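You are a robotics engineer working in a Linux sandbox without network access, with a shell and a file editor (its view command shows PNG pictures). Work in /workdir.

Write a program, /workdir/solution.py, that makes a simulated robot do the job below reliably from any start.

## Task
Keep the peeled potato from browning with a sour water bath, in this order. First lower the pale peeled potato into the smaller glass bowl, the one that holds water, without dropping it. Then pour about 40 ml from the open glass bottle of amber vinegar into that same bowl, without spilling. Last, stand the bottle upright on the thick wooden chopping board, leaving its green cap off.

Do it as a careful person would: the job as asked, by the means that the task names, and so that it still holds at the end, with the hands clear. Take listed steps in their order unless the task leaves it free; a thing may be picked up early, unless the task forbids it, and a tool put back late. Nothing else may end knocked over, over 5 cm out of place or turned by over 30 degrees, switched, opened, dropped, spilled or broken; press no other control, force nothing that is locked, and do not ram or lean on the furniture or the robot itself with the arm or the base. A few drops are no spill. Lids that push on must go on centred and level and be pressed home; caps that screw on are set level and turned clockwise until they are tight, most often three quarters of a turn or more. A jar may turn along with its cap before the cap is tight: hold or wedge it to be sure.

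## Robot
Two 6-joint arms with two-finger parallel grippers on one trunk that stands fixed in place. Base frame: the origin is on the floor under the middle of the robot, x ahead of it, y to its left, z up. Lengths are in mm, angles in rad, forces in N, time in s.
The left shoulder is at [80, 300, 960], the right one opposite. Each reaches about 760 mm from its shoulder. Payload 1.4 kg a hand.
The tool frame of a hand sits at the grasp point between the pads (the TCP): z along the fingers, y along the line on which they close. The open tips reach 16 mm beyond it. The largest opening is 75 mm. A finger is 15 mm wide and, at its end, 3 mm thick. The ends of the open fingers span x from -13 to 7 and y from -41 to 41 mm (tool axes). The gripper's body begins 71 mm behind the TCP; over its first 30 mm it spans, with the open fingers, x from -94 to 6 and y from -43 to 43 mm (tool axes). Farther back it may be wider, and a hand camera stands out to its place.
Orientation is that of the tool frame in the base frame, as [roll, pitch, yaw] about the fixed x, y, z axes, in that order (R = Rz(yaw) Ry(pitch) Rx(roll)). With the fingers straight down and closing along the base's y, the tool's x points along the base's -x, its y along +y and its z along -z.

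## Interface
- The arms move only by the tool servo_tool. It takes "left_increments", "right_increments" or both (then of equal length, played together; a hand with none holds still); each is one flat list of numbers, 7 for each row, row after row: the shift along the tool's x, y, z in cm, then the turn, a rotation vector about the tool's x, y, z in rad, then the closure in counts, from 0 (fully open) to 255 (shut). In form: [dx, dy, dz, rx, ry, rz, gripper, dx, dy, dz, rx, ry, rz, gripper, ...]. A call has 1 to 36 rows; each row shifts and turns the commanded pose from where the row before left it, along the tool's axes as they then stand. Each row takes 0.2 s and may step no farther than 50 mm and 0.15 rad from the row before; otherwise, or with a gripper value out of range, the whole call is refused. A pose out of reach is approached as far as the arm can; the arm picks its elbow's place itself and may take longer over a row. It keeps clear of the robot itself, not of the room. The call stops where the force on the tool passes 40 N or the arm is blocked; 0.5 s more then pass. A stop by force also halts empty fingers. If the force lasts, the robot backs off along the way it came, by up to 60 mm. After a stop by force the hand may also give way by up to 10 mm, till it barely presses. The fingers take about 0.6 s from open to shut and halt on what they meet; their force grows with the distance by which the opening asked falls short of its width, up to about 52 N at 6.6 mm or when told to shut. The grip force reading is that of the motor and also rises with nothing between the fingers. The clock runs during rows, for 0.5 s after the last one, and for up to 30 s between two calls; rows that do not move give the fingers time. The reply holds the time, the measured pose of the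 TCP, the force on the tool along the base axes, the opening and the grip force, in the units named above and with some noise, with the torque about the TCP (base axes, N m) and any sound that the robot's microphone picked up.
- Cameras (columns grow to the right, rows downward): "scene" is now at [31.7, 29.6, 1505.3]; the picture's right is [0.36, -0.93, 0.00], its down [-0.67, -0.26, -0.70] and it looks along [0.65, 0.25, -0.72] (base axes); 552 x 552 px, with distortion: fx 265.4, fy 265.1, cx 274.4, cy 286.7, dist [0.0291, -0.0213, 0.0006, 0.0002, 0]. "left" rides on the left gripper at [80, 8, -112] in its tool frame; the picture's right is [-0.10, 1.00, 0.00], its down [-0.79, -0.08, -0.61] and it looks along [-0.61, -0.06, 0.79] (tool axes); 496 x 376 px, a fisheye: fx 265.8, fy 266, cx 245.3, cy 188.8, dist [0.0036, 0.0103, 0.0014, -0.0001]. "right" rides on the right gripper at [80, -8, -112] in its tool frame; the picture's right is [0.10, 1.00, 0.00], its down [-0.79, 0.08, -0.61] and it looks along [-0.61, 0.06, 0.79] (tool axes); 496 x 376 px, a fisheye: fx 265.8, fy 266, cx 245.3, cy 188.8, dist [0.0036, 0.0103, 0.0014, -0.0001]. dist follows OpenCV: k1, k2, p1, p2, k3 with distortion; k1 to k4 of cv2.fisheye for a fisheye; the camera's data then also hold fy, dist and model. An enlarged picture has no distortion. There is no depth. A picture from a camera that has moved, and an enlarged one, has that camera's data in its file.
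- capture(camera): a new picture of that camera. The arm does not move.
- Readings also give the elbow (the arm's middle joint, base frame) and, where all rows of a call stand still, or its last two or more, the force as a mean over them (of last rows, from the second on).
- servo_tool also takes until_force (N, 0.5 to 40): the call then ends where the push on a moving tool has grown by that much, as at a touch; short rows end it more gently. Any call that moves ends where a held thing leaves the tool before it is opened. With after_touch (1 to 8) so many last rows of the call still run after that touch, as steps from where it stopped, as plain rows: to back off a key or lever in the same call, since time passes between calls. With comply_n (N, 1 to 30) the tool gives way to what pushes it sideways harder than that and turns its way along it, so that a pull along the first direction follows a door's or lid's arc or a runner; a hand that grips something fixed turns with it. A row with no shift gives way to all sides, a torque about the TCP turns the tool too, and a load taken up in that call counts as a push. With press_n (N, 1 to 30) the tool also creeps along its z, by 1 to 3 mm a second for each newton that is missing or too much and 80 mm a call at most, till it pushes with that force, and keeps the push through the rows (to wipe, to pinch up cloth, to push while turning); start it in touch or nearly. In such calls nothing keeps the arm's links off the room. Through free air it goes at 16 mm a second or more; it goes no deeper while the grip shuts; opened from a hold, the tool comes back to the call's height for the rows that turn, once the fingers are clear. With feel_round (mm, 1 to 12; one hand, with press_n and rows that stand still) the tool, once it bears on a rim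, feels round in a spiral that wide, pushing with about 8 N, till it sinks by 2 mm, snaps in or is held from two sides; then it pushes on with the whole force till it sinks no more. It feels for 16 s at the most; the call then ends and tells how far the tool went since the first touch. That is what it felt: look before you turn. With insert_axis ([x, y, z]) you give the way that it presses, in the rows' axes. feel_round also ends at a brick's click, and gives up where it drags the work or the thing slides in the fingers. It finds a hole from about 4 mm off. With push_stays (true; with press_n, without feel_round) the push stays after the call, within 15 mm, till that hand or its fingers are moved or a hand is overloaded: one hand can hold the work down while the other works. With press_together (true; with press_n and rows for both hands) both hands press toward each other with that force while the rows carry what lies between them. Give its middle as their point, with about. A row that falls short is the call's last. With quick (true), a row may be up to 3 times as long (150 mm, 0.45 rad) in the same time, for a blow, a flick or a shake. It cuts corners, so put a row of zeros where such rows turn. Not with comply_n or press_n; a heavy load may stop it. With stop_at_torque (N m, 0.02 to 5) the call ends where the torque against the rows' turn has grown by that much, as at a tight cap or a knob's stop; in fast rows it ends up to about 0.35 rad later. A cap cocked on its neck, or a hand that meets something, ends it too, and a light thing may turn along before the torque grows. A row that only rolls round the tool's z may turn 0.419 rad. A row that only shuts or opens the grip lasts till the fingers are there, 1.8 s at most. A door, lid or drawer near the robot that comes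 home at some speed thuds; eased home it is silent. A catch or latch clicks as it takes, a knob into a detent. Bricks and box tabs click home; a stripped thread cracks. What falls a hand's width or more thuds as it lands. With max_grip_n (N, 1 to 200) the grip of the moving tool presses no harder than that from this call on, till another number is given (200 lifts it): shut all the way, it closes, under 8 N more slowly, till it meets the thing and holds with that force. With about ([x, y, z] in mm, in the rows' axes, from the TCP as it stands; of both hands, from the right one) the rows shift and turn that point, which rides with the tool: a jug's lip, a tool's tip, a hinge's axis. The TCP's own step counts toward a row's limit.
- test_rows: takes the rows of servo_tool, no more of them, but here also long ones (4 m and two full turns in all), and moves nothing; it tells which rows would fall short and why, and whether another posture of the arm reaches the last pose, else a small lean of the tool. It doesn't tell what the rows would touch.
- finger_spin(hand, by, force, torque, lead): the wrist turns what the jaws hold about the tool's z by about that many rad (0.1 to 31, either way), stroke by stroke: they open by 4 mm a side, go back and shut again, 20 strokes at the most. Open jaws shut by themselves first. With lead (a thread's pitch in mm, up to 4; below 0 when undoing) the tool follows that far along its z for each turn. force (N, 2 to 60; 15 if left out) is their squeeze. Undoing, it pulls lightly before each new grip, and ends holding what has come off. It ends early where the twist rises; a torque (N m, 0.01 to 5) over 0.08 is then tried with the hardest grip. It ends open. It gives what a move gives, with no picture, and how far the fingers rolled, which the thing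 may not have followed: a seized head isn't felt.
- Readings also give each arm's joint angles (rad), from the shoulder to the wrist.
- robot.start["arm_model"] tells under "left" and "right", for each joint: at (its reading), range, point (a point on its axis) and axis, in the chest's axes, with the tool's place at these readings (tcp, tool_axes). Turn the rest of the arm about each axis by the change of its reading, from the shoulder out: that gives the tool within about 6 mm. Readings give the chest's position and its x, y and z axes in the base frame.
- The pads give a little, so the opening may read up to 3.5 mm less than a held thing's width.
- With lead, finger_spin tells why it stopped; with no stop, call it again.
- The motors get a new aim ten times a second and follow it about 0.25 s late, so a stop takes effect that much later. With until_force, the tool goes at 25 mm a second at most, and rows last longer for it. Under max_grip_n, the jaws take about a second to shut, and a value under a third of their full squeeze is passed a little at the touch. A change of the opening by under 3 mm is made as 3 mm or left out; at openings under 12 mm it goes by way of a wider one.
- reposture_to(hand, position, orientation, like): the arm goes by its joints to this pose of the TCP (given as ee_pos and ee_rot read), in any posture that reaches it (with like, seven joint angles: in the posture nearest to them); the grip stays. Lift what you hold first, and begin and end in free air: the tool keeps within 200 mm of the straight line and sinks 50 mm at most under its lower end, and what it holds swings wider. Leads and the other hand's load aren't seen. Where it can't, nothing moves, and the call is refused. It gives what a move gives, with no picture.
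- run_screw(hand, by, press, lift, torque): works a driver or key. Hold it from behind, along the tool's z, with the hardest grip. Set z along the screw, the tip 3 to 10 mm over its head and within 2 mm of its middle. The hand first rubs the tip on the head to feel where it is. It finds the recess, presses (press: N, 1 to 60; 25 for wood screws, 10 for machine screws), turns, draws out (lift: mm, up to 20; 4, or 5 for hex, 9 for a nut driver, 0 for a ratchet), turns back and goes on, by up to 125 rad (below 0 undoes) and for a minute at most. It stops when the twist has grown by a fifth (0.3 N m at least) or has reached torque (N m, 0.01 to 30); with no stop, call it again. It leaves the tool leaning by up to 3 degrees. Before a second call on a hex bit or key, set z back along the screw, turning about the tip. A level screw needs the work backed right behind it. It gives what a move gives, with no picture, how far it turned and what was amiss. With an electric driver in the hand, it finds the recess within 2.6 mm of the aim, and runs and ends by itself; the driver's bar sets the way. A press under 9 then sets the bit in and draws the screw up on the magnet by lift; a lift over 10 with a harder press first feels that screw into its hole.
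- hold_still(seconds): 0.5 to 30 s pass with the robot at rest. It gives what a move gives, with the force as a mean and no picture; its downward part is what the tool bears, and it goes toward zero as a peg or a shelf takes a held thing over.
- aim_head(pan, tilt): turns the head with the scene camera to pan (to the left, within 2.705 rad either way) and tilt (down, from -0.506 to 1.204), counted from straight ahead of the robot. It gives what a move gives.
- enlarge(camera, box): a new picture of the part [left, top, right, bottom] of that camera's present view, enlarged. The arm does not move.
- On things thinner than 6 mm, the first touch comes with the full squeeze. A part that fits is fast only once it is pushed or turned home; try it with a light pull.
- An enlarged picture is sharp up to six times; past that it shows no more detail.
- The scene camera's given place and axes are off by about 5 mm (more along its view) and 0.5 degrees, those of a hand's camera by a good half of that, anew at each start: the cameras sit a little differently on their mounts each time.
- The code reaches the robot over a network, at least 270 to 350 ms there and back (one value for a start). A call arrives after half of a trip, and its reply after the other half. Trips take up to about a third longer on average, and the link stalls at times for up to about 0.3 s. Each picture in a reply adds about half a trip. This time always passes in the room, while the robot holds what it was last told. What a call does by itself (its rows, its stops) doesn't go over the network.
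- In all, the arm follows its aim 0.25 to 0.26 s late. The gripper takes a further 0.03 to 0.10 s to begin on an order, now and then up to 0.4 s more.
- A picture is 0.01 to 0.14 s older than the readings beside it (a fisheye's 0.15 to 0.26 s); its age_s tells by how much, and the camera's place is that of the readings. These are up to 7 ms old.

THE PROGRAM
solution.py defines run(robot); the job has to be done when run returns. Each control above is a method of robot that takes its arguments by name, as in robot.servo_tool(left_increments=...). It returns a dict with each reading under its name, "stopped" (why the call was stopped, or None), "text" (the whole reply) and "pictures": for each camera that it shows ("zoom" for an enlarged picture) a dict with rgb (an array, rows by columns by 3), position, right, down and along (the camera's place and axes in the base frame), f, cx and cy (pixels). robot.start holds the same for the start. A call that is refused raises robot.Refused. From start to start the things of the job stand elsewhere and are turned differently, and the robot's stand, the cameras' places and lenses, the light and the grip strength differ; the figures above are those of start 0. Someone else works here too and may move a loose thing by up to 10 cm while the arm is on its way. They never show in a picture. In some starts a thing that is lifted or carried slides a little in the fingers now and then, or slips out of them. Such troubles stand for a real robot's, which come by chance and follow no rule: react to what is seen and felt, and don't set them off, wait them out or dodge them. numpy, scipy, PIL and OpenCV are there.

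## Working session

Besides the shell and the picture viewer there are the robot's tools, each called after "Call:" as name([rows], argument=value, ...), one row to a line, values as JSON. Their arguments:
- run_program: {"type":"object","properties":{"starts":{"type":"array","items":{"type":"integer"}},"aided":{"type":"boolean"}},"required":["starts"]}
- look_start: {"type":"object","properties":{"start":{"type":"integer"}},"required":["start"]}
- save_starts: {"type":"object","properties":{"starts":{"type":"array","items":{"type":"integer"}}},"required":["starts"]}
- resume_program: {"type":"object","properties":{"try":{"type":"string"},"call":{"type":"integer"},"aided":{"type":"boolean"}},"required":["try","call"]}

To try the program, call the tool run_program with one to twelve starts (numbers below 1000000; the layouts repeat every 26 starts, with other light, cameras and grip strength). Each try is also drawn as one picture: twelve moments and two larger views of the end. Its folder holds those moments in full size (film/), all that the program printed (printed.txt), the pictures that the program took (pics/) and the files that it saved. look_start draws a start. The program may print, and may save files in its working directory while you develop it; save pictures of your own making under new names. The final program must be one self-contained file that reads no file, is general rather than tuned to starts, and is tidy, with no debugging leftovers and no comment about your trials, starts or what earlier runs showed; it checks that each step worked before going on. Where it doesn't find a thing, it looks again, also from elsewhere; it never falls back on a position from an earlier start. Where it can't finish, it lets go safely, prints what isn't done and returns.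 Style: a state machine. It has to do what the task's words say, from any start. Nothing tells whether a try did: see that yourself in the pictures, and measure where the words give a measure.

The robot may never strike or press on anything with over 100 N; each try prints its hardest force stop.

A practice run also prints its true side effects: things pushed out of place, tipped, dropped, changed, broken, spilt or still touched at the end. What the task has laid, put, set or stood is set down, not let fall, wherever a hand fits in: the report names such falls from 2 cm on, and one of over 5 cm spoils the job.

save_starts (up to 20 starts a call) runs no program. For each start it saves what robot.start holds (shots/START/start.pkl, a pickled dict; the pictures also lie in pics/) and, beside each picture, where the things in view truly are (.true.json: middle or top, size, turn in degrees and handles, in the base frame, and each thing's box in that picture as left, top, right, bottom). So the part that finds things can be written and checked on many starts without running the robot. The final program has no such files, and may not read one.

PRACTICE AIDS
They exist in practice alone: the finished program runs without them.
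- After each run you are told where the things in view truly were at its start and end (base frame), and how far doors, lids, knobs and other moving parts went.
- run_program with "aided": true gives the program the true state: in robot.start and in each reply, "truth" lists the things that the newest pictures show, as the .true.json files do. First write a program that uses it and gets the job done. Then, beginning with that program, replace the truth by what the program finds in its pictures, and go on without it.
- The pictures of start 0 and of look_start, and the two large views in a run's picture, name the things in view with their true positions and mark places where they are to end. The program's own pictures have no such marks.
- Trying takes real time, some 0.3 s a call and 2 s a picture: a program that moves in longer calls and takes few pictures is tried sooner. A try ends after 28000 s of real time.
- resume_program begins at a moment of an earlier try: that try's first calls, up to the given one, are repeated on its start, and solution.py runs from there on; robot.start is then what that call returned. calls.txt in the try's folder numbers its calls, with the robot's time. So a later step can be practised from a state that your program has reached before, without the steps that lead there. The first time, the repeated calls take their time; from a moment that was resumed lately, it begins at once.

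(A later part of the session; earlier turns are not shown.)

Call:
run_program(starts=[3,7,12,19,9,36])

```text
start 3: the program ran to its end; ended at 289 s after 136 calls; force stops 0; side effects: vinegar is still touched; picture: runs/026_start3/film.png
truly, at the start (base frame, mm): peeled potato middle [523.0, 99.0, 983.0], turned -89.0 degrees; glass water bowl middle [540.0, 268.0, 1003.0], turned 90.0 degrees; vinegar bottle middle [676.0, -74.0, 1038.0], turned 145.0 degrees; chopping board middle [540.0, 278.0, 940.0], turned 90.0 degrees; saucepan lid middle [442.0, -602.0, 1035.0], turned -70.0 degrees; saucepan middle [470.0, -680.0, 969.0], turned -70.0 degrees; potato middle [552.0, 605.0, 1008.0], turned -175.0 degrees; potato middle [525.0, 657.0, 997.0], turned 33.0 degrees; potato middle [625.0, 616.0, 992.0], turned 46.0 degrees
truly, at the end (base frame, mm): glass water bowl middle [540.0, 268.0, 1003.0], turned 90.0 degrees; vinegar bottle middle [349.0, -98.0, 1040.0], turned 161.0 degrees; chopping board middle [540.0, 278.0, 940.0], turned 90.0 degrees; saucepan lid middle [442.0, -602.0, 1035.0], turned -70.0 degrees; woven placemat middle [557.0, -155.0, 921.0], its own corners [[796.0, -348.0, 921.0], [791.0, 39.0, 921.0], [321.0, 41.0, 921.0], [317.0, -348.0, 921.0]], 100% lying open; saucepan middle [470.0, -680.0, 969.0], turned -70.0 degrees; lid middle [594.0, -139.0, 929.0], turned 90.0 degrees
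Setback: the right arm was stopped
Setback: the left arm was stopped
Setback: the left arm was stopped
Setback: the left arm was stopped
Setback: the left arm was stopped
Setback: the left arm was stopped
Setback: the left arm was stopped
Setback: the left arm was stopped
Setback: the left arm was stopped
Setback: the left arm was stopped
Setback: the left arm was stopped
Setback: the left arm was stopped
The hands could not be cleared: the left arm was stopped
The hands could not be cleared: the left arm was stopped
The hands could not be cleared: the left arm was stopped
Not done: pouring the vinegar; standing the bottle on the board (0 ml poured).

start 7: the program ran to its end; ended at 333 s after 155 calls; force stops 0; side effects: none; picture: runs/026_start7/film.png
truly, at the start (base frame, mm): peeled potato middle [434.0, 141.0, 983.0], turned -84.0 degrees; glass water bowl middle [590.0, 218.0, 1003.0], turned 90.0 degrees; vinegar bottle middle [652.0, -89.0, 1038.0], turned -59.0 degrees; chopping board middle [590.0, 228.0, 940.0], turned 90.0 degrees; woven placemat middle [609.0, -202.0, 921.0], its own corners [[849.0, -398.0, 921.0], [849.0, -8.0, 921.0], [369.0, -9.0, 921.0], [370.0, -395.0, 921.0]], 100% lying open; lid middle [649.0, -180.0, 929.0], turned 90.0 degrees; potato middle [575.0, 607.0, 997.0], turned 33.0 degrees; potato middle [602.0, 555.0, 1008.0], turned -175.0 degrees; potato middle [577.0, 670.0, 976.0], turned 84.0 degrees; saucepan lid middle [492.0, -652.0, 1035.0], turned -70.0 degrees; saucepan middle [520.0, -730.0, 969.0], turned -70.0 degrees; woven placemat middle [609.0, 664.0, 921.0], its own corners [[849.0, 469.0, 921.0], [849.0, 859.0, 921.0], [369.0, 859.0, 921.0], [369.0, 469.0, 921.0]], 100% lying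 open; large glass bowl middle [642.0, 634.0, 979.0], turned 90.0 degrees
truly, at the end (base frame, mm): glass water bowl middle [590.0, 218.0, 1003.0], turned 90.0 degrees; vinegar bottle middle [462.0, 362.0, 1076.0], turned 6.0 degrees; chopping board middle [590.0, 228.0, 940.0], turned 90.0 degrees; saucepan lid middle [492.0, -652.0, 1035.0], turned -70.0 degrees; saucepan middle [520.0, -730.0, 969.0], turned -70.0 degrees; potato middle [575.0, 607.0, 997.0], turned 33.0 degrees; potato middle [602.0, 555.0, 1008.0], turned -175.0 degrees; potato middle [577.0, 670.0, 976.0], turned 84.0 degrees; woven placemat middle [609.0, 664.0, 921.0], its own corners [[849.0, 469.0, 921.0], [849.0, 859.0, 921.0], [369.0, 859.0, 921.0], [369.0, 469.0, 921.0]], 100% lying open; large glass bowl middle [642.0, 634.0, 979.0], turned 90.0 degrees; potato middle [675.0, 566.0, 992.0], turned 46.0 degrees; potato middle [653.0, 656.0, 1003.0], turned -178.0 degrees; potato middle [622.0, 723.0, 1022.0], turned -175.0 degrees; potato middle [648.0, 706.0, 976.0], turned -172.0 degrees
Setback: the right arm was stopped
Done (37 ml poured).

start 12: the program ran to its end; ended at 385 s after 191 calls; force stops 0; side effects: vinegar is still touched; picture: runs/026_start12/film.png
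truly, at the start (base frame, mm): peeled potato middle [551.0, 99.0, 983.0], turned 86.0 degrees; glass water bowl middle [590.0, 268.0, 1003.0], turned 90.0 degrees; vinegar bottle middle [572.0, -170.0, 1038.0], turned 71.0 degrees; chopping board middle [590.0, 278.0, 940.0], turned 90.0 degrees; woven placemat middle [609.0, -152.0, 921.0], its own corners [[849.0, -348.0, 921.0], [849.0, 43.0, 921.0], [369.0, 42.0, 921.0], [376.0, -342.0, 921.0]], 100% lying open; saucepan lid middle [492.0, -602.0, 1035.0], turned -70.0 degrees; saucepan middle [520.0, -680.0, 969.0], turned -70.0 degrees; lid middle [650.0, -130.0, 929.0], turned 90.0 degrees; potato middle [602.0, 605.0, 1008.0], turned -175.0 degrees; potato middle [575.0, 657.0, 997.0], turned 33.0 degrees; potato middle [577.0, 720.0, 976.0], turned 84.0 degrees
truly, at the end (base frame, mm): glass water bowl middle [590.0, 268.0, 1003.0], turned 90.0 degrees; vinegar bottle middle [409.0, -81.0, 1039.0], turned 84.0 degrees; chopping board middle [590.0, 278.0, 940.0], turned 90.0 degrees; woven placemat middle [609.0, -152.0, 921.0], its own corners [[849.0, -347.0, 921.0], [849.0, 42.0, 921.0], [369.0, 42.0, 921.0], [374.0, -343.0, 921.0]], 100% lying open; lid middle [650.0, -130.0, 929.0], turned 90.0 degrees; saucepan lid middle [492.0, -602.0, 1035.0], turned -70.0 degrees; saucepan middle [520.0, -680.0, 969.0], turned -70.0 degrees
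Setback: the potato is not where it was
Setback: the right arm was stopped
Setback: the left arm was stopped
Setback: the left arm was stopped
Setback: the left arm was stopped
Setback: the left arm was stopped
Setback: the left arm was stopped
Setback: the left arm was stopped
Setback: the left arm was stopped
Setback: the left arm was stopped
Setback: the left arm was stopped
Setback: the left arm was stopped
The hands could not be cleared: the left arm was stopped
The hands could not be cleared: the left arm was stopped
The hands could not be cleared: the left arm was stopped
Not done: pouring the vinegar; standing the bottle on the board (0 ml poured).

start 19: the program ran to its end; ended at 220 s after 99 calls; force stops 0; side effects: vinegar is still touched; picture: runs/026_start19/film.png
truly, at the start (base frame, mm): peeled potato middle [618.0, 74.0, 983.0], turned -172.0 degrees; glass water bowl middle [590.0, 218.0, 1003.0], turned 90.0 degrees; vinegar bottle middle [610.0, -109.0, 1038.0], turned 17.0 degrees; chopping board middle [590.0, 228.0, 940.0], turned 90.0 degrees; woven placemat middle [609.0, -202.0, 921.0], its own corners [[849.0, -398.0, 921.0], [849.0, -8.0, 921.0], [369.0, -8.0, 921.0], [372.0, -394.0, 921.0]], 100% lying open; lid middle [649.0, -180.0, 929.0], turned 90.0 degrees; potato middle [575.0, 607.0, 997.0], turned 33.0 degrees; potato middle [602.0, 555.0, 1008.0], turned -175.0 degrees; potato middle [577.0, 670.0, 976.0], turned 84.0 degrees; saucepan lid middle [492.0, -652.0, 1035.0], turned -70.0 degrees; saucepan middle [520.0, -730.0, 969.0], turned -70.0 degrees; woven placemat middle [609.0, 664.0, 921.0], its own corners [[849.0, 469.0, 921.0], [849.0, 859.0, 921.0], [369.0, 859.0, 921.0], [369.0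, 469.0, 921.0]], 100% lying open; large glass bowl middle [642.0, 634.0, 979.0], turned 90.0 degrees
truly, at the end (base frame, mm): glass water bowl middle [590.0, 218.0, 1003.0], turned 90.0 degrees; vinegar bottle middle [412.0, -110.0, 1039.0], turned -9.0 degrees; chopping board middle [590.0, 228.0, 940.0], turned 90.0 degrees; woven placemat middle [609.0, -202.0, 921.0], its own corners [[849.0, -398.0, 921.0], [849.0, -8.0, 921.0], [369.0, -7.0, 921.0], [370.0, -396.0, 921.0]], 100% lying open; lid middle [649.0, -180.0, 929.0], turned 90.0 degrees; saucepan lid middle [492.0, -652.0, 1035.0], turned -70.0 degrees; saucepan middle [520.0, -730.0, 969.0], turned -70.0 degrees
Setback: the left arm was stopped
Setback: the left arm was stopped
Setback: the left arm was stopped
Setback: the left arm was stopped
Setback: the left arm was stopped
Setback: the left arm was stopped
Setback: the left arm was stopped
Setback: the left arm was stopped
Setback: the left arm was stopped
Setback: the left arm was stopped
Setback: the left arm was stopped
Setback: the left arm was stopped
The hands could not be cleared: the left arm was stopped
The hands could not be cleared: the left arm was stopped
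The hands could not be cleared: the left arm was stopped
Not done: pouring the vinegar; standing the bottle on the board (0 ml poured).

start 9: the program ran to its end; ended at 238 s after 112 calls; force stops 0; side effects: vinegar is still touched; picture: runs/026_start9/film.png
truly, at the start (base frame, mm): peeled potato middle [544.0, 43.0, 983.0], turned -4.0 degrees; glass water bowl middle [590.0, 218.0, 1003.0], turned 90.0 degrees; vinegar bottle middle [728.0, -56.0, 1038.0], turned 121.0 degrees; chopping board middle [590.0, 228.0, 940.0], turned 90.0 degrees; woven placemat middle [609.0, -202.0, 921.0], its own corners [[849.0, -398.0, 921.0], [849.0, -8.0, 921.0], [369.0, -9.0, 921.0], [372.0, -394.0, 921.0]], 100% lying open; lid middle [649.0, -180.0, 929.0], turned 90.0 degrees; potato middle [575.0, 607.0, 997.0], turned 33.0 degrees; potato middle [602.0, 555.0, 1008.0], turned -175.0 degrees; potato middle [577.0, 670.0, 976.0], turned 84.0 degrees; saucepan lid middle [492.0, -652.0, 1035.0], turned -70.0 degrees; saucepan middle [520.0, -730.0, 969.0], turned -70.0 degrees; woven placemat middle [609.0, 664.0, 921.0], its own corners [[849.0, 469.0, 921.0], [849.0, 859.0, 921.0], [369.0, 859.0, 921.0], [369.0, 469.0, 921.0]], 100% lying open; large glass bowl middle [642.0, 634.0, 979.0], turned 90.0 degrees; potato middle [675.0, 566.0, 992.0], turned 46.0 degrees
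truly, at the end (base frame, mm): glass water bowl middle [590.0, 218.0, 1003.0], turned 90.0 degrees; vinegar bottle middle [377.0, -91.0, 1039.0], turned 124.0 degrees; chopping board middle [590.0, 228.0, 940.0], turned 90.0 degrees; woven placemat middle [609.0, -202.0, 921.0], its own corners [[849.0, -397.0, 921.0], [849.0, -7.0, 921.0], [369.0, -9.0, 921.0], [371.0, -395.0, 921.0]], 100% lying open; saucepan lid middle [492.0, -652.0, 1035.0], turned -70.0 degrees; lid middle [649.0, -180.0, 929.0], turned 90.0 degrees; saucepan middle [520.0, -730.0, 969.0], turned -70.0 degrees
Setback: the right arm was stopped
Setback: the right arm was stopped
Setback: the right arm was stopped
Setback: the right arm fell short
Setback: the left arm was stopped
Setback: the left arm was stopped
Setback: the left arm was stopped
Setback: the left arm was stopped
Setback: the left arm was stopped
Setback: the left arm was stopped
Setback: the left arm was stopped
Setback: the left arm was stopped
The hands could not be cleared: the left arm was stopped
The hands could not be cleared: the left arm was stopped
The hands could not be cleared: the left arm was stopped
Not done: pouring the vinegar; standing the bottle on the board (0 ml poured).

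start 36: the program ran to its end; ended at 383 s after 176 calls; force stops 0; side effects: none; picture: runs/026_start36/film.png
truly, at the start (base frame, mm): peeled potato middle [536.0, 49.0, 983.0], turned 88.0 degrees; glass water bowl middle [590.0, 218.0, 1003.0], turned 90.0 degrees; vinegar bottle middle [710.0, -104.0, 1038.0], turned 86.0 degrees; chopping board middle [590.0, 228.0, 940.0], turned 90.0 degrees; woven placemat middle [610.0, -203.0, 921.0], its own corners [[849.0, -397.0, 921.0], [849.0, -7.0, 921.0], [369.0, -9.0, 921.0], [372.0, -394.0, 921.0]], 100% lying open; lid middle [649.0, -180.0, 929.0], turned 90.0 degrees; potato middle [575.0, 607.0, 997.0], turned 33.0 degrees; potato middle [602.0, 555.0, 1008.0], turned -175.0 degrees; potato middle [577.0, 670.0, 976.0], turned 84.0 degrees; saucepan lid middle [492.0, -652.0, 1035.0], turned -70.0 degrees; saucepan middle [520.0, -730.0, 969.0], turned -70.0 degrees; woven placemat middle [609.0, 664.0, 921.0], its own corners [[849.0, 469.0, 921.0], [849.0, 859.0, 921.0], [369.0, 859.0, 921.0], [369.0, 469.0, 921.0]], 100% lying open; large glass bowl middle [642.0, 634.0, 979.0], turned 90.0 degrees
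truly, at the end (base frame, mm): glass water bowl middle [590.0, 218.0, 1003.0], turned 90.0 degrees; vinegar bottle middle [458.0, 366.0, 1076.0], turned 157.0 degrees; chopping board middle [590.0, 228.0, 940.0], turned 90.0 degrees; saucepan lid middle [492.0, -652.0, 1035.0], turned -70.0 degrees; saucepan middle [520.0, -730.0, 969.0], turned -70.0 degrees; potato middle [575.0, 607.0, 997.0], turned 33.0 degrees; potato middle [602.0, 555.0, 1008.0], turned -175.0 degrees; potato middle [577.0, 670.0, 976.0], turned 84.0 degrees; woven placemat middle [609.0, 664.0, 921.0], its own corners [[849.0, 469.0, 921.0], [849.0, 859.0, 921.0], [369.0, 859.0, 921.0], [369.0, 469.0, 921.0]], 100% lying open; large glass bowl middle [642.0, 634.0, 979.0], turned 90.0 degrees; potato middle [675.0, 566.0, 992.0], turned 46.0 degrees; potato middle [653.0, 656.0, 1003.0], turned -178.0 degrees; potato middle [622.0, 723.0, 1022.0], turned -175.0 degrees; potato middle [648.0, 706.0, 976.0], turned -172.0 degrees
Setback: the right arm was stopped
Setback: the right arm was stopped
Setback: the right arm was stopped
Setback: the left arm was stopped
Done (36 ml poured).
```

```bash
cd /workdir && for s in 3 7 12 19 9 36; do echo == $s; grep "stopped\|reach" runs/026_start$s/log.txt | grep -v SETBACK | sed 's/time_s: [0-9.]* | //; s/left joints allow[^|]*|//; s/right joints allow[^|]*|//' | cut -c1-200 | uniq -c | head -6; done; sed 's/sync.*//' runs/026_start19/log.txt | awk '/pick_bottle/{f=1} f' | cut -c1-170 | head -50
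```

```text
== 3
      1  head pan, tilt: [0.098, 0.75] | stops so far: 1 | stopped in row 10 (right hand): the arm was blocked; the commanded pose is now the measured one stopped in row 10 (right hand): the arm was blocked; 
      1  head pan, tilt: [0.098, 0.75] | stops so far: 2 | stopped in row 13 (left hand): the arm was blocked; the commanded pose is now the measured one stopped in row 13 (left hand): the arm was blocked; th
      1  head pan, tilt: [0.098, 0.75] | stops so far: 3 | stopped in row 8 (left hand): the arm was blocked; the commanded pose is now the measured one stopped in row 8 (left hand): the arm was blocked; the 
      1  head pan, tilt: [0.098, 0.75] | stops so far: 4 | stopped in row 13 (left hand): the arm was blocked; the commanded pose is now the measured one stopped in row 13 (left hand): the arm was blocked; th
      1  head pan, tilt: [0.098, 0.75] | stops so far: 5 | stopped in row 30 (left hand): the arm was blocked; the commanded pose is now the measured one stopped in row 30 (left hand): the arm was blocked; th
      1  head pan, tilt: [0.098, 0.75] | stops so far: 6 | stopped in row 8 (left hand): the arm was blocked; the commanded pose is now the measured one stopped in row 8 (left hand): the arm was blocked; the 
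== 7
      1  head pan, tilt: [0.099, 0.752] | stops so far: 1 | stopped in row 10 (right hand): the arm was blocked; the commanded pose is now the measured one stopped in row 10 (right hand): the arm was blocked;
      1 SIP want 9.0 tilt 81.194 reached 81.33 81.329 for 3.6 lip [ -1.9  17.  101.6]
      1 SIP want 9.0 tilt 82.371 reached 82.017 82.021 for 8.4 lip [  0.9  16.4 101.9]
      1 SIP want 25.886 tilt 84.291 reached 84.483 84.484 for 3.3 lip [-4.1 13.6 89.8]
      1 SIP want 14.0 tilt 84.719 reached 84.521 84.521 for 5.6 lip [-4.2 13.4 92.3]
      1 SIP want 3.971 tilt 84.496 reached 84.849 84.849 for 1.5 lip [-4.5 13.6 92.5]
== 12
      1 right hand out of reach, approached as far as the arm can: row 24 (row 24: joint 4 at its end (1 is at the shoulder); short by 26.0 mm and 0.105 rad) |  head pan, tilt: [0.099, 0.749] None
      1  head pan, tilt: [0.099, 0.749] | stops so far: 1 | stopped in row 10 (left hand): the arm was blocked; the commanded pose is now the measured one stopped in row 10 (left hand): the arm was blocked; t
      1  head pan, tilt: [0.099, 0.749] | stops so far: 2 | stopped in row 15 (left hand): the arm was blocked; the commanded pose is now the measured one stopped in row 15 (left hand): the arm was blocked; t
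      1  head pan, tilt: [0.099, 0.749] | stops so far: 3 | stopped in row 8 (left hand): the arm was blocked; the commanded pose is now the measured one stopped in row 8 (left hand): the arm was blocked; the
      1  head pan, tilt: [0.099, 0.749] | stops so far: 4 | stopped in row 30 (left hand): the arm was blocked; the commanded pose is now the measured one stopped in row 30 (left hand): the arm was blocked; t
      1  head pan, tilt: [0.099, 0.749] | stops so far: 5 | stopped in row 4 (left hand): the arm was blocked; the commanded pose is now the measured one stopped in row 4 (left hand): the arm was blocked; the
== 19
      1  head pan, tilt: [0.099, 0.752] | stops so far: 1 | stopped in row 10 (left hand): the arm was blocked; the commanded pose is now the measured one stopped in row 10 (left hand): the arm was blocked; t
      1  head pan, tilt: [0.099, 0.752] | stops so far: 2 | stopped in row 23 (left hand): the arm was blocked; the commanded pose is now the measured one stopped in row 23 (left hand): the arm was blocked; t
      1  head pan, tilt: [0.099, 0.752] | stops so far: 3 | stopped in row 32 (left hand): the arm was blocked; the commanded pose is now the measured one stopped in row 32 (left hand): the arm was blocked; t
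      1  head pan, tilt: [0.099, 0.752] | stops so far: 4 | stopped in row 9 (left hand): the arm was blocked; the commanded pose is now the measured one stopped in row 9 (left hand): the arm was blocked; the
      1  head pan, tilt: [0.099, 0.752] | stops so far: 5 | stopped in row 2 (left hand): the arm was blocked; the commanded pose is now the measured one stopped in row 2 (left hand): the arm was blocked; the
      1  head pan, tilt: [0.099, 0.752] | stops so far: 6 | stopped in row 6 (left hand): the arm was blocked; the commanded pose is now the measured one stopped in row 6 (left hand): the arm was blocked; the
== 9
      1  head pan, tilt: [0.099, 0.75] | stops so far: 1 | stopped in row 4 (right hand): the arm was blocked; the commanded pose is now the measured one stopped in row 4 (right hand): the arm was blocked; th
      1  head pan, tilt: [0.099, 0.75] | stops so far: 2 | stopped in row 12 (right hand): the arm was blocked; the commanded pose is now the measured one stopped in row 12 (right hand): the arm was blocked; 
      1  head pan, tilt: [0.099, 0.75] | stops so far: 3 | stopped in row 12 (right hand): the arm was blocked; the commanded pose is now the measured one stopped in row 12 (right hand): the arm was blocked; 
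      1  head pan, tilt: [0.3, 0.799] | stops so far: 4 | stopped in row 10 (left hand): the arm was blocked; the commanded pose is now the measured one stopped in row 10 (left hand): the arm was blocked; the
      1  head pan, tilt: [0.3, 0.799] | stops so far: 5 | stopped in row 10 (left hand): the arm was blocked; the commanded pose is now the measured one stopped in row 10 (left hand): the arm was blocked; the
      1  head pan, tilt: [0.3, 0.799] | stops so far: 6 | stopped in row 11 (left hand): the arm was blocked; the commanded pose is now the measured one stopped in row 11 (left hand): the arm was blocked; the
== 36
      1  head pan, tilt: [0.099, 0.752] | stops so far: 1 | stopped in row 10 (right hand): the arm was blocked; the commanded pose is now the measured one stopped in row 10 (right hand): the arm was blocked;
      1  head pan, tilt: [0.099, 0.752] | stops so far: 2 | stopped in row 12 (right hand): the arm was blocked; the commanded pose is now the measured one stopped in row 12 (right hand): the arm was blocked;
      1  head pan, tilt: [0.099, 0.752] | stops so far: 3 | stopped in row 6 (right hand): the arm was blocked; the commanded pose is now the measured one stopped in row 6 (right hand): the arm was blocked; t
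      1  head pan, tilt: [0.302, 0.801] | stops so far: 4 | stopped in row 10 (left hand): the arm was blocked; the commanded pose is now the measured one stopped in row 10 (left hand): the arm was blocked; t
      1 SIP want 9.0 tilt 81.497 reached 81.845 81.845 for 1.5 lip [  0.5  15.6 104.5]
      1 SIP want 14.0 tilt 80.857 reached 80.954 80.954 for 4.1 lip [ -1.   15.7 102.3]
STATE pick_bottle
plan [373.27, 3.91, 1160.0, 0.78, 0.7, -0.57] -4.649
route 0.095 0.094
  move r 22 [ 372.5    3.9 1158.6] err [-0.8 -0.  -1.4] [-0.1 -0.2 -0. ] w 75.0 t 78.0 lead 2 0.01 
mount [ 4.4 -1.2 -5.7] 0.675
locate 93 87 0.229 [-3.4 -5.4  1.9] [-0.6 -0.8  1.2]
route 0.102 0.123
  move r 22 [ 265.1 -480.  1059.4] err [ 0.1  0.  -0.6] [0.3 0.1 0. ] w 75.0 t 84.3 lead 3 0.01 
plan [412.69, 222.65, 1112.62, -0.17, 0.48, -0.18] -5.689
route 0.051 0.055
  move l 13 [ 409.5  223.9 1108.7] err [-3.2  1.3 -3.9] [0.4 1.1 0.2] w 75.0 t 88.0 lead 2 0.01 
locate 127 122 0.118 [-0.   3.4  1.3] [-0.1  0.1  0.5]
plan [0.27, 1.27, 88.67] 3.262
route 0.018 0.048
  move l 13 [ 480.8  -60.1 1039.6] err [-0.9  2.8 -3.6] [ 0.8  1.  -0.3] w 75.0 t 92.7 lead 8 0.01 
sight [ 1.2 -1.   8. ] [0.5 0.5] 0.456 0.645
plan [0.26, 1.28, 88.8] 3.612
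  move l 8 [ 555.8  -91.1 1005.4] err [-1.5  1.7 -3. ] [ 0.6  0.4 -0.1] w 75.0 t 96.3 lead 5 0.01 
  move l 2 [ 556.8  -91.5 1006. ] err [-0.5  1.3 -2.4] [ 0.6  0.4 -0.1] w 75.0 t 97.6 lead 4 0.01 
sight [2.1 4.1 1.2] [0.3 0.5] 0.0 0.593
  move l 9 [ 614.2 -110.8 1007. ] err [-0.8  0.4 -1.3] [0.1 0.3 0.2] w 75.0 t 101.1 lead 6 0.02 
  move l 7 [ 615.1 -111.2 1007.5] err [ 0.   0.  -0.9] [ 0.1  0.4 -0.1] w 63.6 t 104.1 lead 6 0.02 
grip 63.6 54.0
  move l 8 [ 616.3 -111.3 1012. ] err [ 1.2 -0.2  3.7] [-0.3 -0.3 -0.1] w 63.6 t 107.0 lead 71 0.19 
  move l 8 [ 582.6  -97.3 1053.4] err [ -0.1   0.8 -14.9] [ 1.2  1.5 -0.4] w 63.6 t 109.8 lead 86 0.23 
time_s: 113.7 | left joints allow a turn about the tool's z of: [2.094, -1.92] | head pan, tilt: [0.099, 0.752] | stops so far: 1 | stopped in row 10 (left hand): the arm
SETBACK the left arm was stopped
STATE recover
  move l 6 [ 491.9  -50.5 1130. ] err [ 4.6 -1.9  4.2] [-2.  -1.9  0.3] w 63.6 t 117.9 lead 49 0.13 
STATE approach_bowl
plan [-0.0, 0.06, 14.97, 78.25] 1.589
route 0.04 0.053
time_s: 124.2 | left joints allow a turn about the tool's z of: [2.094, -1.92] | head pan, tilt: [0.099, 0.752] | stops so far: 2 | stopped in row 23 (left hand): the arm
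SETBACK the left arm was stopped
STATE recover
  move l 6 [ 552.4  360.6 1131.3] err [ 3.4  1.2 10. ] [ 0.7 -3.3  0.2] w 63.6 t 128.5 lead 43 0.12 
STATE clear_hands
plan [-170.0, -349.03, 0.0] 0.003
route 0.132 0.124
time_s: 136.7 | left joints allow a turn about the tool's z of: [1.92, -2.094] | head pan, tilt: [0.099, 0.752] | stops so far: 3 | stopped in row 32 (left hand): the arm
SETBACK the left arm was stopped
STATE recover
time_s: 141.5 | left joints allow a turn about the tool's z of: [1.92, -2.094] | head pan, tilt: [0.099, 0.752] | stops so far: 4 | stopped in row 9 (left hand): the arm 
SETBACK the left arm was stopped
STATE recover
  move l 6 [ 388.   -77.6 1053.7] err [ 1.8 -3.1  1.9] [-1.2 -1.1  0. ] w 63.6 t 145.6 lead 51 0.15 
STATE clear_hands
plan [-170.0, -349.03, 0.0] 0.003
route 0.0 0.0
  move l 6 [ 423.8 -132.4 1063.9] err [ 1.5 -2.5  6.5] [-1.2 -1.  -0.1] w 63.6 t 148.3 lead 60 0.18 
```

```bash
cd /workdir && for r in 014_start19 015_start19 016_start7 020_start7 021_start7 022_start7; do echo == $r; sed -n '/^def run(robot):/,$p' runs/$r/solution.py | tail -n +3 | tail -32 | cut -c1-220; cut -c1-200 runs/$r/log.txt | head -24; done 2>&1 | head -230
```

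```text
== 014_start19


def run(robot):
    S=pickle.load(open('/workdir/shots/0/start.pkl','rb'))
    K=Kinematics(S['arm_model']['left'],np.array(S['chest position']))
    J=np.loadtxt('/workdir/runs/013_start19/joints.txt')
    r=[x for x in J if x[2]==6.7][0]
    cmd=list(K.chain(r[15:21])[2])
    np.set_printoptions(precision=3,suppress=True,linewidth=220)
    def rep(tag,o):
        p=np.array(o['left_ee_pos']); R=Rotation.from_euler('xyz',o['left_ee_rot']).as_matrix()
        extra=[l for l in o['text'].split('\n') if not l.startswith(('left_','right_','chest','head','time_s','left joints','right joints'))]
        log(tag,'t',o['time_s'],p,'d',(cmd[0]-p).round(),norm(cmd[0]-p),'a',norm(turn_vector(R.T@cmd[1])),K.angles(*cmd)-K.angles(p,R),o['left_contact_force'],o['left_moment'],o['stopped'],extra)
        return p,R
    def mv(dp,n=1):
        row=[*(cmd[1].T@np.array(dp,float)/10/n),0,0,0,255]
        o=robot.servo_tool(left_increments=[float(x) for x in row]*n); cmd[0]=cmd[0]+dp
        pr=rep(str(dp),o)
        if o['stopped']:
            cmd[0],cmd[1]=pr
            rep('still',robot.hold_still(seconds=1.5))
        return o['stopped']
    rep('begin',robot.start)
    for k in range(12):
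        if mv([0,0,10]): break
    for k in range(6):
        mv([0,0,0])
    for k in range(6):
        mv([0,0,25],3)
begin t 113.5 [ 621.5 -110.4 1024.6] d [ 8. -5. 73.] 74.086 a 0.197 [ 0.002 -0.037 -0.053 -0.107  0.002  0.   ] [3.3, -1.7, -6.1] [-0.16, -0.16, 0.0] None []
[0, 0, 10] t 114.5 [ 621.2 -109.9 1025.9] d [ 9. -6. 82.] 82.78 a 0.221 [ 0.001 -0.04  -0.065 -0.116  0.001 -0.   ] [-12.8, 9.9, -11.0] [-0.17, -0.21, 0.05] None []
[0, 0, 10] t 115.7 [ 621.7 -111.3 1040. ] d [ 8. -4. 78.] 78.574 a 0.213 [ 0.003 -0.014 -0.108 -0.092  0.001  0.   ] [-5.9, 5.1, -8.2] [-0.15, -0.18, -0.05] None []
[0, 0, 10] t 117.2 [ 621.1 -110.8 1024.7] d [  9.  -5. 103.] 103.811 a 0.251 [ 0.003 -0.007 -0.191 -0.053  0.     0.001] [1.9, -1.3, 0.9] [0.03, 0.04, -0.01] stopped in row 1 (left hand): the arm was 
still t 119.6 [ 620.6 -110.2 1019. ] d [ 0. -1.  6.] 5.753 a 0.014 [-0.    -0.004 -0.005 -0.005 -0.001  0.001] [-2.0, 1.8, -2.7] [-0.07, -0.08, 0.02] None ['stops so far: 1']
[0, 0, 0] t 120.7 [ 620.6 -110.2 1019. ] d [ 0. -1.  6.] 5.753 a 0.014 [-0.    -0.004 -0.005 -0.005 -0.001  0.001] [-2.5, 1.4, -1.0] [-0.07, -0.09, -0.02] None ['stops so far: 1']
[0, 0, 0] t 121.8 [ 620.6 -110.2 1019. ] d [ 0. -1.  6.] 5.753 a 0.014 [-0.    -0.004 -0.005 -0.005 -0.001  0.001] [-1.6, 1.5, -1.0] [-0.08, -0.08, 0.02] None ['stops so far: 1']
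[0, 0, 0] t 122.8 [ 620.6 -110.2 1019. ] d [ 0. -1.  6.] 5.753 a 0.014 [-0.    -0.004 -0.005 -0.005 -0.001  0.001] [-2.3, 1.6, -1.0] [-0.07, -0.08, 0.02] None ['stops so far: 1']
[0, 0, 0] t 124.0 [ 620.6 -110.3 1019. ] d [ 0. -0.  6.] 5.744 a 0.014 [ 0.    -0.005 -0.002 -0.006 -0.001  0.001] [-1.3, 1.7, -2.2] [-0.09, -0.09, 0.02] None ['stops so far: 1']
[0, 0, 0] t 125.0 [ 620.6 -110.3 1019. ] d [ 0. -0.  6.] 5.744 a 0.014 [ 0.    -0.005 -0.002 -0.006 -0.001  0.001] [-1.9, 2.0, -1.2] [-0.1, -0.08, 0.03] None ['stops so far: 1']
[0, 0, 0] t 126.1 [ 620.6 -110.3 1019. ] d [ 0. -0.  6.] 5.744 a 0.014 [ 0.    -0.005 -0.002 -0.006 -0.001  0.001] [-1.2, 0.9, -1.4] [-0.05, -0.06, 0.0] None ['stops so far: 1']
[0, 0, 25] t 127.2 [ 620.3 -110.  1020.3] d [ 1. -1. 29.] 29.422 a 0.019 [-0.     0.03  -0.156  0.107 -0.001  0.   ] [4.9, -2.6, -0.3] [0.0, -0.05, 0.03] None ['left hand out of reach, approached as f
[0, 0, 25] t 128.3 [ 620.4 -109.8 1020.3] d [ 1. -1. 54.] 54.414 a 0.019 [-0.     0.033 -0.249  0.197 -0.     0.   ] [4.8, -4.4, 0.3] [0.01, 0.01, 0.02] None ['left hand out of reach, approached as fa
[0, 0, 25] t 129.6 [ 617.8 -108.  1019.3] d [ 3. -3. 80.] 80.516 a 0.032 [-0.     0.063 -0.384  0.289  0.    -0.   ] [-6.8, 6.2, -3.9] [-0.15, -0.24, 0.03] None ['left hand out of reach, approached as
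[0, 0, 25] t 130.7 [ 618.3 -107.8 1020.8] d [  3.  -3. 104.] 103.981 a 0.032 [-0.001  0.049 -0.43   0.348  0.001  0.   ] [4.1, -3.0, -0.8] [0.01, -0.06, 0.06] None ['left hand out of reach, approached
[0, 0, 25] t 131.7 [ 617.8 -108.1 1021.1] d [  3.  -3. 129.] 128.671 a 0.032 [-0.     0.073 -0.553  0.448  0.     0.001] [5.1, -4.9, -2.2] [-0.04, -0.06, 0.05] None ['left hand out of reach, approache
[0, 0, 25] t 132.8 [ 617.5 -107.7 1020.9] d [  4.  -3. 154.] 153.873 a 0.033 [-0.     0.113 -0.706  0.56   0.     0.   ] [4.9, -3.1, -1.5] [-0.04, -0.11, 0.01] None ['left hand out of reach, approache
== 015_start19


def run(robot):
    o=robot.start
    log(list(o.keys()))
    log(o['text'])
['stopped', 'text', 'time_s', 'left_ee_pos', 'left_ee_rot', 'left_contact_force', 'left_moment', 'left_gripper_width', 'left_finger_force', 'left_joint angles', 'left_elbow', 'right_ee_pos', 'right_ee
time_s: 117.0
left_ee_pos: [575.4, -91.5, 1019.5]
left_ee_rot: [3.128, 1.038, 2.693]
left_contact_force: [1.2, 0.3, -4.5]
left_moment: [-0.02, -0.03, -0.03]
left_gripper_width: 63.6
left_finger_force: 53.7
left_joint angles: [0.7, 0.853, 0.0, 0.77, 0.497, 1.799, 0.129]
left_elbow: [228.0, 159.0, 1132.9]
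right_ee_pos: [270.0, -478.9, 1060.3]
right_ee_rot: [3.128, 0.305, 2.512]
right_contact_force: [0.1, -0.2, 1.1]
right_moment: [0.01, 0.05, -0.01]
right_gripper_width: 75.0
right_finger_force: 0.1
right_joint angles: [-0.717, -0.052, 0.0, 1.545, 1.346, 1.531, -0.084]
right_elbow: [64.9, -304.0, 1224.0]
left joints allow a turn about the tool's z of: [2.094, -1.92]
chest position: [0.1, 0.1, 959.8]
chest axes: [[1.0, 0.0, -0.0001], [0.0, 1.0, 0.0001], [0.0001, -0.0001, 1.0]]
head pan, tilt: [0.099, 0.752]
stops so far: 1
stopped in row 11 (left hand): the arm was blocked; the commanded pose is now the measured one
== 016_start7


def run(robot):
    o=robot.start
    log(list(o.keys()))
    log(o['text'])
['stopped', 'text', 'time_s', 'left_ee_pos', 'left_ee_rot', 'left_contact_force', 'left_moment', 'left_gripper_width', 'left_finger_force', 'left_joint angles', 'left_elbow', 'right_ee_pos', 'right_ee
time_s: 257.1
left_ee_pos: [575.1, 371.5, 1063.8]
left_ee_rot: [2.059, 0.426, 2.15]
left_contact_force: [0.5, 0.6, -3.3]
left_moment: [-0.11, 0.06, 0.05]
left_gripper_width: 64.8
left_finger_force: 59.2
left_joint angles: [0.038, 0.23, 0.0, 1.7, 0.115, 1.932, -0.916]
left_elbow: [140.1, 297.0, 1217.1]
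right_ee_pos: [476.9, 133.2, 1130.4]
right_ee_rot: [-1.726, 0.646, -0.375]
right_contact_force: [1.0, -0.1, -0.6]
right_moment: [-0.01, 0.0, 0.04]
right_gripper_width: 74.9
right_finger_force: 0.1
right_joint angles: [0.705, 0.386, 0.0, 1.491, -0.157, 0.991, -1.0]
right_elbow: [150.9, -223.1, 1205.1]
left joints allow a turn about the tool's z of: [1.047, -2.967]
chest position: [0.1, 0.0, 959.9]
chest axes: [[1.0, 0.0, -0.0002], [0.0, 1.0, -0.0001], [0.0002, 0.0001, 1.0]]
head pan, tilt: [0.098, 0.752]
stops so far: 1
stopped in row 13 (left hand): the arm was blocked; the commanded pose is now the measured one
== 020_start7


def run(robot):
    A=Arm(robot,'left',Scene()); K=A.kinematics
    J=np.loadtxt('/workdir/runs/013_start7/joints.txt'); r=J[73]
    A.grip=SHUT; A.weight=6.7; A.target=r[3:9].copy(); A.course=r[21:27].copy(); A.trim=r[27:33].copy(); A.command=K.chain(r[15:21])[2]
    b=Bottle([0,0,0.]); A.held=b.moved(*inverse(*beside(b,hand_axes(0.,rad(67)),90.)))
    np.set_printoptions(precision=3,suppress=True,linewidth=220)
    def step(tag,pose,**k):
        try: A.glide([pose],**k); ok=True
        except Setback: ok=False
        p,R=A.reading; c=A.command; o=A.reply
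        log('X',tag,'OK ' if ok else 'BLOCKED',p.round(),'d',(c[0]-p).round(),norm(c[0]-p),'a',norm(turn_vector(R.T@c[1])),K.angles(*c)-K.angles(p,R),'cmd-target',K.angles(*c)-A.target,norm(c[0]-A.aim[0]),o['left_contact
        if not ok:
            A.read(robot.hold_still(seconds=1.0)); A.restart()
        return ok
    step('go',(np.array([430.,380,1230]),hand_axes(0.2,rad(67))))
    for lean in range(71,112,4):
        if not step('lean %d'%lean,(np.array([430.,380,1230+(lean-67)*3.0]),hand_axes(0.2,rad(lean)))): break
    step('go',(np.array([480.,380,1180]),hand_axes(0.15,rad(67))))
    for x in range(520,720,20):
        if not step('x %d'%x,(np.array([x,330.,1160+(x-520)*0.1]),hand_axes(0.05,rad(72)))): break
cut: runs/020_start7/log.txt: No such file or directory
== 021_start7


def run(robot):
    robot.start['pictures']=robot.capture(camera='left')['pictures']
    A=Arm(robot,'left',Scene()); K=A.kinematics
    J=np.loadtxt('/workdir/runs/013_start7/joints.txt'); r=J[73]
    A.grip=SHUT; A.weight=6.7; A.target=r[3:9].copy(); A.course=r[21:27].copy(); A.trim=r[27:33].copy(); A.command=K.chain(r[15:21])[2]
    b=Bottle([0,0,0.]); A.held=b.moved(*inverse(*beside(b,hand_axes(0.,rad(67)),90.)))
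    np.set_printoptions(precision=3,suppress=True,linewidth=220)
    def step(tag,pose,**k):
        try: A.glide([pose],**k); ok=True
        except Setback: ok=False
        p,R=A.reading; c=A.command; o=A.reply
        log('X',tag,'OK ' if ok else 'BLOCKED',p.round(),'d',(c[0]-p).round(),norm(c[0]-p),'a',norm(turn_vector(R.T@c[1])),K.angles(*c)-K.angles(p,R),'cmd-target',K.angles(*c)-A.target,norm(c[0]-A.aim[0]),o['left_contact
        if not ok:
            A.read(robot.hold_still(seconds=1.0)); A.restart()
        return ok
    step('go',(np.array([430.,380,1230]),hand_axes(0.2,rad(67))))
    for lean in range(71,112,4):
        if not step('lean %d'%lean,(np.array([430.,380,1230+(lean-67)*3.0]),hand_axes(0.2,rad(lean)))): break
    step('go',(np.array([480.,380,1180]),hand_axes(0.15,rad(67))))
    for x in range(520,720,20):
        if not step('x %d'%x,(np.array([x,330.,1160+(x-520)*0.1]),hand_axes(0.05,rad(72)))): break
  move l 8 [ 428.8  380.1 1226.5] err [-1.2  0.1 -3.5] [-0.377  0.411  0.059] w 64.8 t 242.8
X go OK  [ 429.  380. 1226.] d [-1.  2. 64.] 64.41 a 0.221 [ 0.004 -0.041 -0.055 -0.125  0.005 -0.008] cmd-target [ 0.007 -0.045 -0.043 -0.124  0.002 -0.012] 60.94 [-2.0, 0.1, -13.1] [0.11, -0.21, -0.
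  move l 1 [ 427.   379.9 1241.6] err [-3.  -0.1 -0.4] [-0.467  0.32   0.524] w 64.8 t 243.8
X lean 71 OK  [ 427.  380. 1242.] d [-0.  2. 63.] 62.688 a 0.226 [ 0.007 -0.041 -0.033 -0.152 -0.006 -0.002] cmd-target [ 0.007 -0.045 -0.036 -0.138  0.001 -0.012] 62.372 [4.5, 0.0, -1.0] [0.05, 0.05,
  move l 1 [ 426.9  381.3 1250.8] err [-3.1  1.3 -3.2] [-0.581  0.751  0.571] w 64.8 t 244.9
X lean 75 OK  [ 427.  381. 1251.] d [-3. -1. 68.] 68.179 a 0.24 [ 0.002 -0.041 -0.038 -0.16  -0.002 -0.004] cmd-target [ 0.007 -0.045 -0.036 -0.144  0.001 -0.012] 65.209 [3.4, -0.3, 0.7] [0.01, 0.11, 
  move l 1 [ 426.9  380.5 1265.1] err [-3.1  0.5 -0.9] [-0.318  0.33   0.425] w 64.8 t 245.9
X lean 79 OK  [ 427.  380. 1265.] d [-6. -1. 68.] 68.402 a 0.237 [ 0.005 -0.039 -0.038 -0.161 -0.004 -0.007] cmd-target [ 0.007 -0.045 -0.037 -0.149  0.001 -0.012] 67.87 [0.6, 0.8, -7.2] [0.02, -0.02,
  move l 1 [ 427.1  379.6 1275.8] err [-2.9 -0.4 -2.2] [-0.504  0.921  0.363] w 64.8 t 247.0
X lean 83 OK  [ 427.  380. 1276.] d [-10.  -1.  71.] 72.026 a 0.253 [ 0.009 -0.044 -0.029 -0.18  -0.007 -0.006] cmd-target [ 0.007 -0.045 -0.038 -0.153  0.001 -0.012] 70.333 [0.1, 0.2, -8.2] [0.05, 0.
  move l 1 [ 427.3  380.6 1288.5] err [-2.7  0.6 -1.5] [-0.475  0.793  0.466] w 64.8 t 248.0
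X lean 87 OK  [ 427.  381. 1288.] d [-14.  -2.  72.] 73.492 a 0.254 [ 0.006 -0.044 -0.029 -0.181 -0.007 -0.006] cmd-target [ 0.007 -0.045 -0.038 -0.156  0.001 -0.012] 72.578 [-0.2, -1.1, -7.3] [0.05, 
time_s: 249.5
left_ee_pos: [425.7, 380.0, 1236.5]
left_ee_rot: [-3.105, 1.349, -2.897]
left_contact_force: [0.1, 0.1, -5.1]
left_moment: [0.0, -0.26, 0.01]
left_gripper_width: 64.8
left_finger_force: 58.7
left_joint angles: [-0.223, -0.347, 0.0, 1.644, 0.497, 1.555, 0.005]
left_elbow: [-7.9, 284.0, 1208.1]
right_ee_pos: [276.5, -484.4, 1057.6]
right_ee_rot: [-3.138, 0.32, 2.585]
right_contact_force: [-1.2, 0.1, -0.5]
== 022_start7


def run(robot):
    robot.start['pictures']=robot.capture(camera='left')['pictures']
    A=Arm(robot,'left',Scene()); K=A.kinematics
    J=np.loadtxt('/workdir/runs/013_start7/joints.txt'); r=J[73]
    A.grip=SHUT; A.weight=6.7; A.target=r[3:9].copy(); A.course=r[21:27].copy(); A.trim=r[27:33].copy(); A.command=K.chain(r[15:21])[2]
    b=Bottle([0,0,0.]); A.held=b.moved(*inverse(*beside(b,hand_axes(0.,rad(67)),90.)))
    np.set_printoptions(precision=3,suppress=True,linewidth=220)
    def step(tag,pose,**k):
        try: (A.play(pose) if isinstance(pose,list) else A.glide([pose],**k)); ok=True
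        except Setback: ok=False
        p,R=A.reading; c=A.command; o=A.reply
        log('X',tag,'OK ' if ok else 'BLOCKED',p.round(),'d',(c[0]-p).round(),norm(c[0]-p),'a',norm(turn_vector(R.T@c[1])),K.angles(*c)-K.angles(p,R),'cmd-target',K.angles(*c)-A.target,norm(c[0]-A.aim[0]),o['left_contact
        if not ok:
            A.read(robot.hold_still(seconds=1.0)); A.restart()
        return ok
    P=lambda lean:(np.array([430.,380,1230+(lean-67)*3.0]),hand_axes(0.2,rad(lean)))
    step('go',P(67))
    step('through',[P(l) for l in [72,77,82,87,92,97,102,107]+[110]*12+[107,102,97,92,87,82,77,72,67,62]])
    step('go',P(80))
    for lean in np.arange(82,112,1.5):
        if not step('lean %.1f'%lean,P(lean)): break
    step('go',P(67))
    step('from above',[P(l) for l in [72,77,82,87,92,97,102,107,110,110,107,104,101,99,98]])
    step('go',P(67))
    for x in range(560,700,20):
        step('low',(np.array([x,330.,1120]),hand_axes(0.05,rad(74))))
        if not step('x %d'%x,(np.array([x-25,330.,1160]),hand_axes(0.05,rad(74))),speed=50.): break
  move l 8 [ 428.4  379.8 1228.6] err [-1.6 -0.2 -1.4] [0.063 0.093 0.109] w 64.8 t 242.8
X go OK  [ 428.  380. 1229.] d [-0.  2. 62.] 62.317 a 0.214 [ 0.008 -0.037 -0.054 -0.122 -0.002 -0.012] cmd-target [ 0.007 -0.045 -0.043 -0.124  0.002 -0.012] 60.94 [1.3, 0.2, -7.0] [0.1, -0.15, -0.02
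  move l 30 [ 427.3  382.  1209.2] err [-2.7  2.  -5.8] [-0.256  1.006  0.756] w 64.8 t 249.7
X through OK  [ 427.  382. 1209.] d [10.  2. 55.] 56.301 a 0.201 [ 0.001 -0.021 -0.056 -0.123 -0.006  0.005] cmd-target [ 0.005 -0.025 -0.042 -0.116  0.002  0.   ] 50.264 [0.9, 0.3, -7.1] [0.0, 0.01, 
  move l 5 [ 426.6  381.7 1268.4] err [-3.4  1.7 -0.6] [0.198 0.753 0.553] w 64.8 t 251.6
X go OK  [ 427.  382. 1268.] d [-7. -2. 68.] 68.695 a 0.244 [ 0.004 -0.044 -0.028 -0.173 -0.008 -0.008] cmd-target [ 0.006 -0.045 -0.037 -0.15   0.    -0.004] 68.506 [-1.2, -0.8, -6.9] [0.07, -0.02, 0
time_s: 253.1
left_ee_pos: [418.6, 379.4, 1215.5]
left_ee_rot: [-3.141, 1.201, -2.936]
left_contact_force: [0.7, 1.4, -4.5]
left_moment: [-0.02, -0.08, -0.03]
left_gripper_width: 64.8
left_finger_force: 58.8
left_joint angles: [-0.225, -0.295, 0.0, 1.56, 0.674, 1.553, -0.007]
left_elbow: [5.0, 286.9, 1212.9]
right_ee_pos: [276.5, -484.5, 1057.6]
right_ee_rot: [-3.138, 0.32, 2.585]
right_contact_force: [1.1, -1.1, 0.2]
right_moment: [-0.01, 0.04, 0.0]
```

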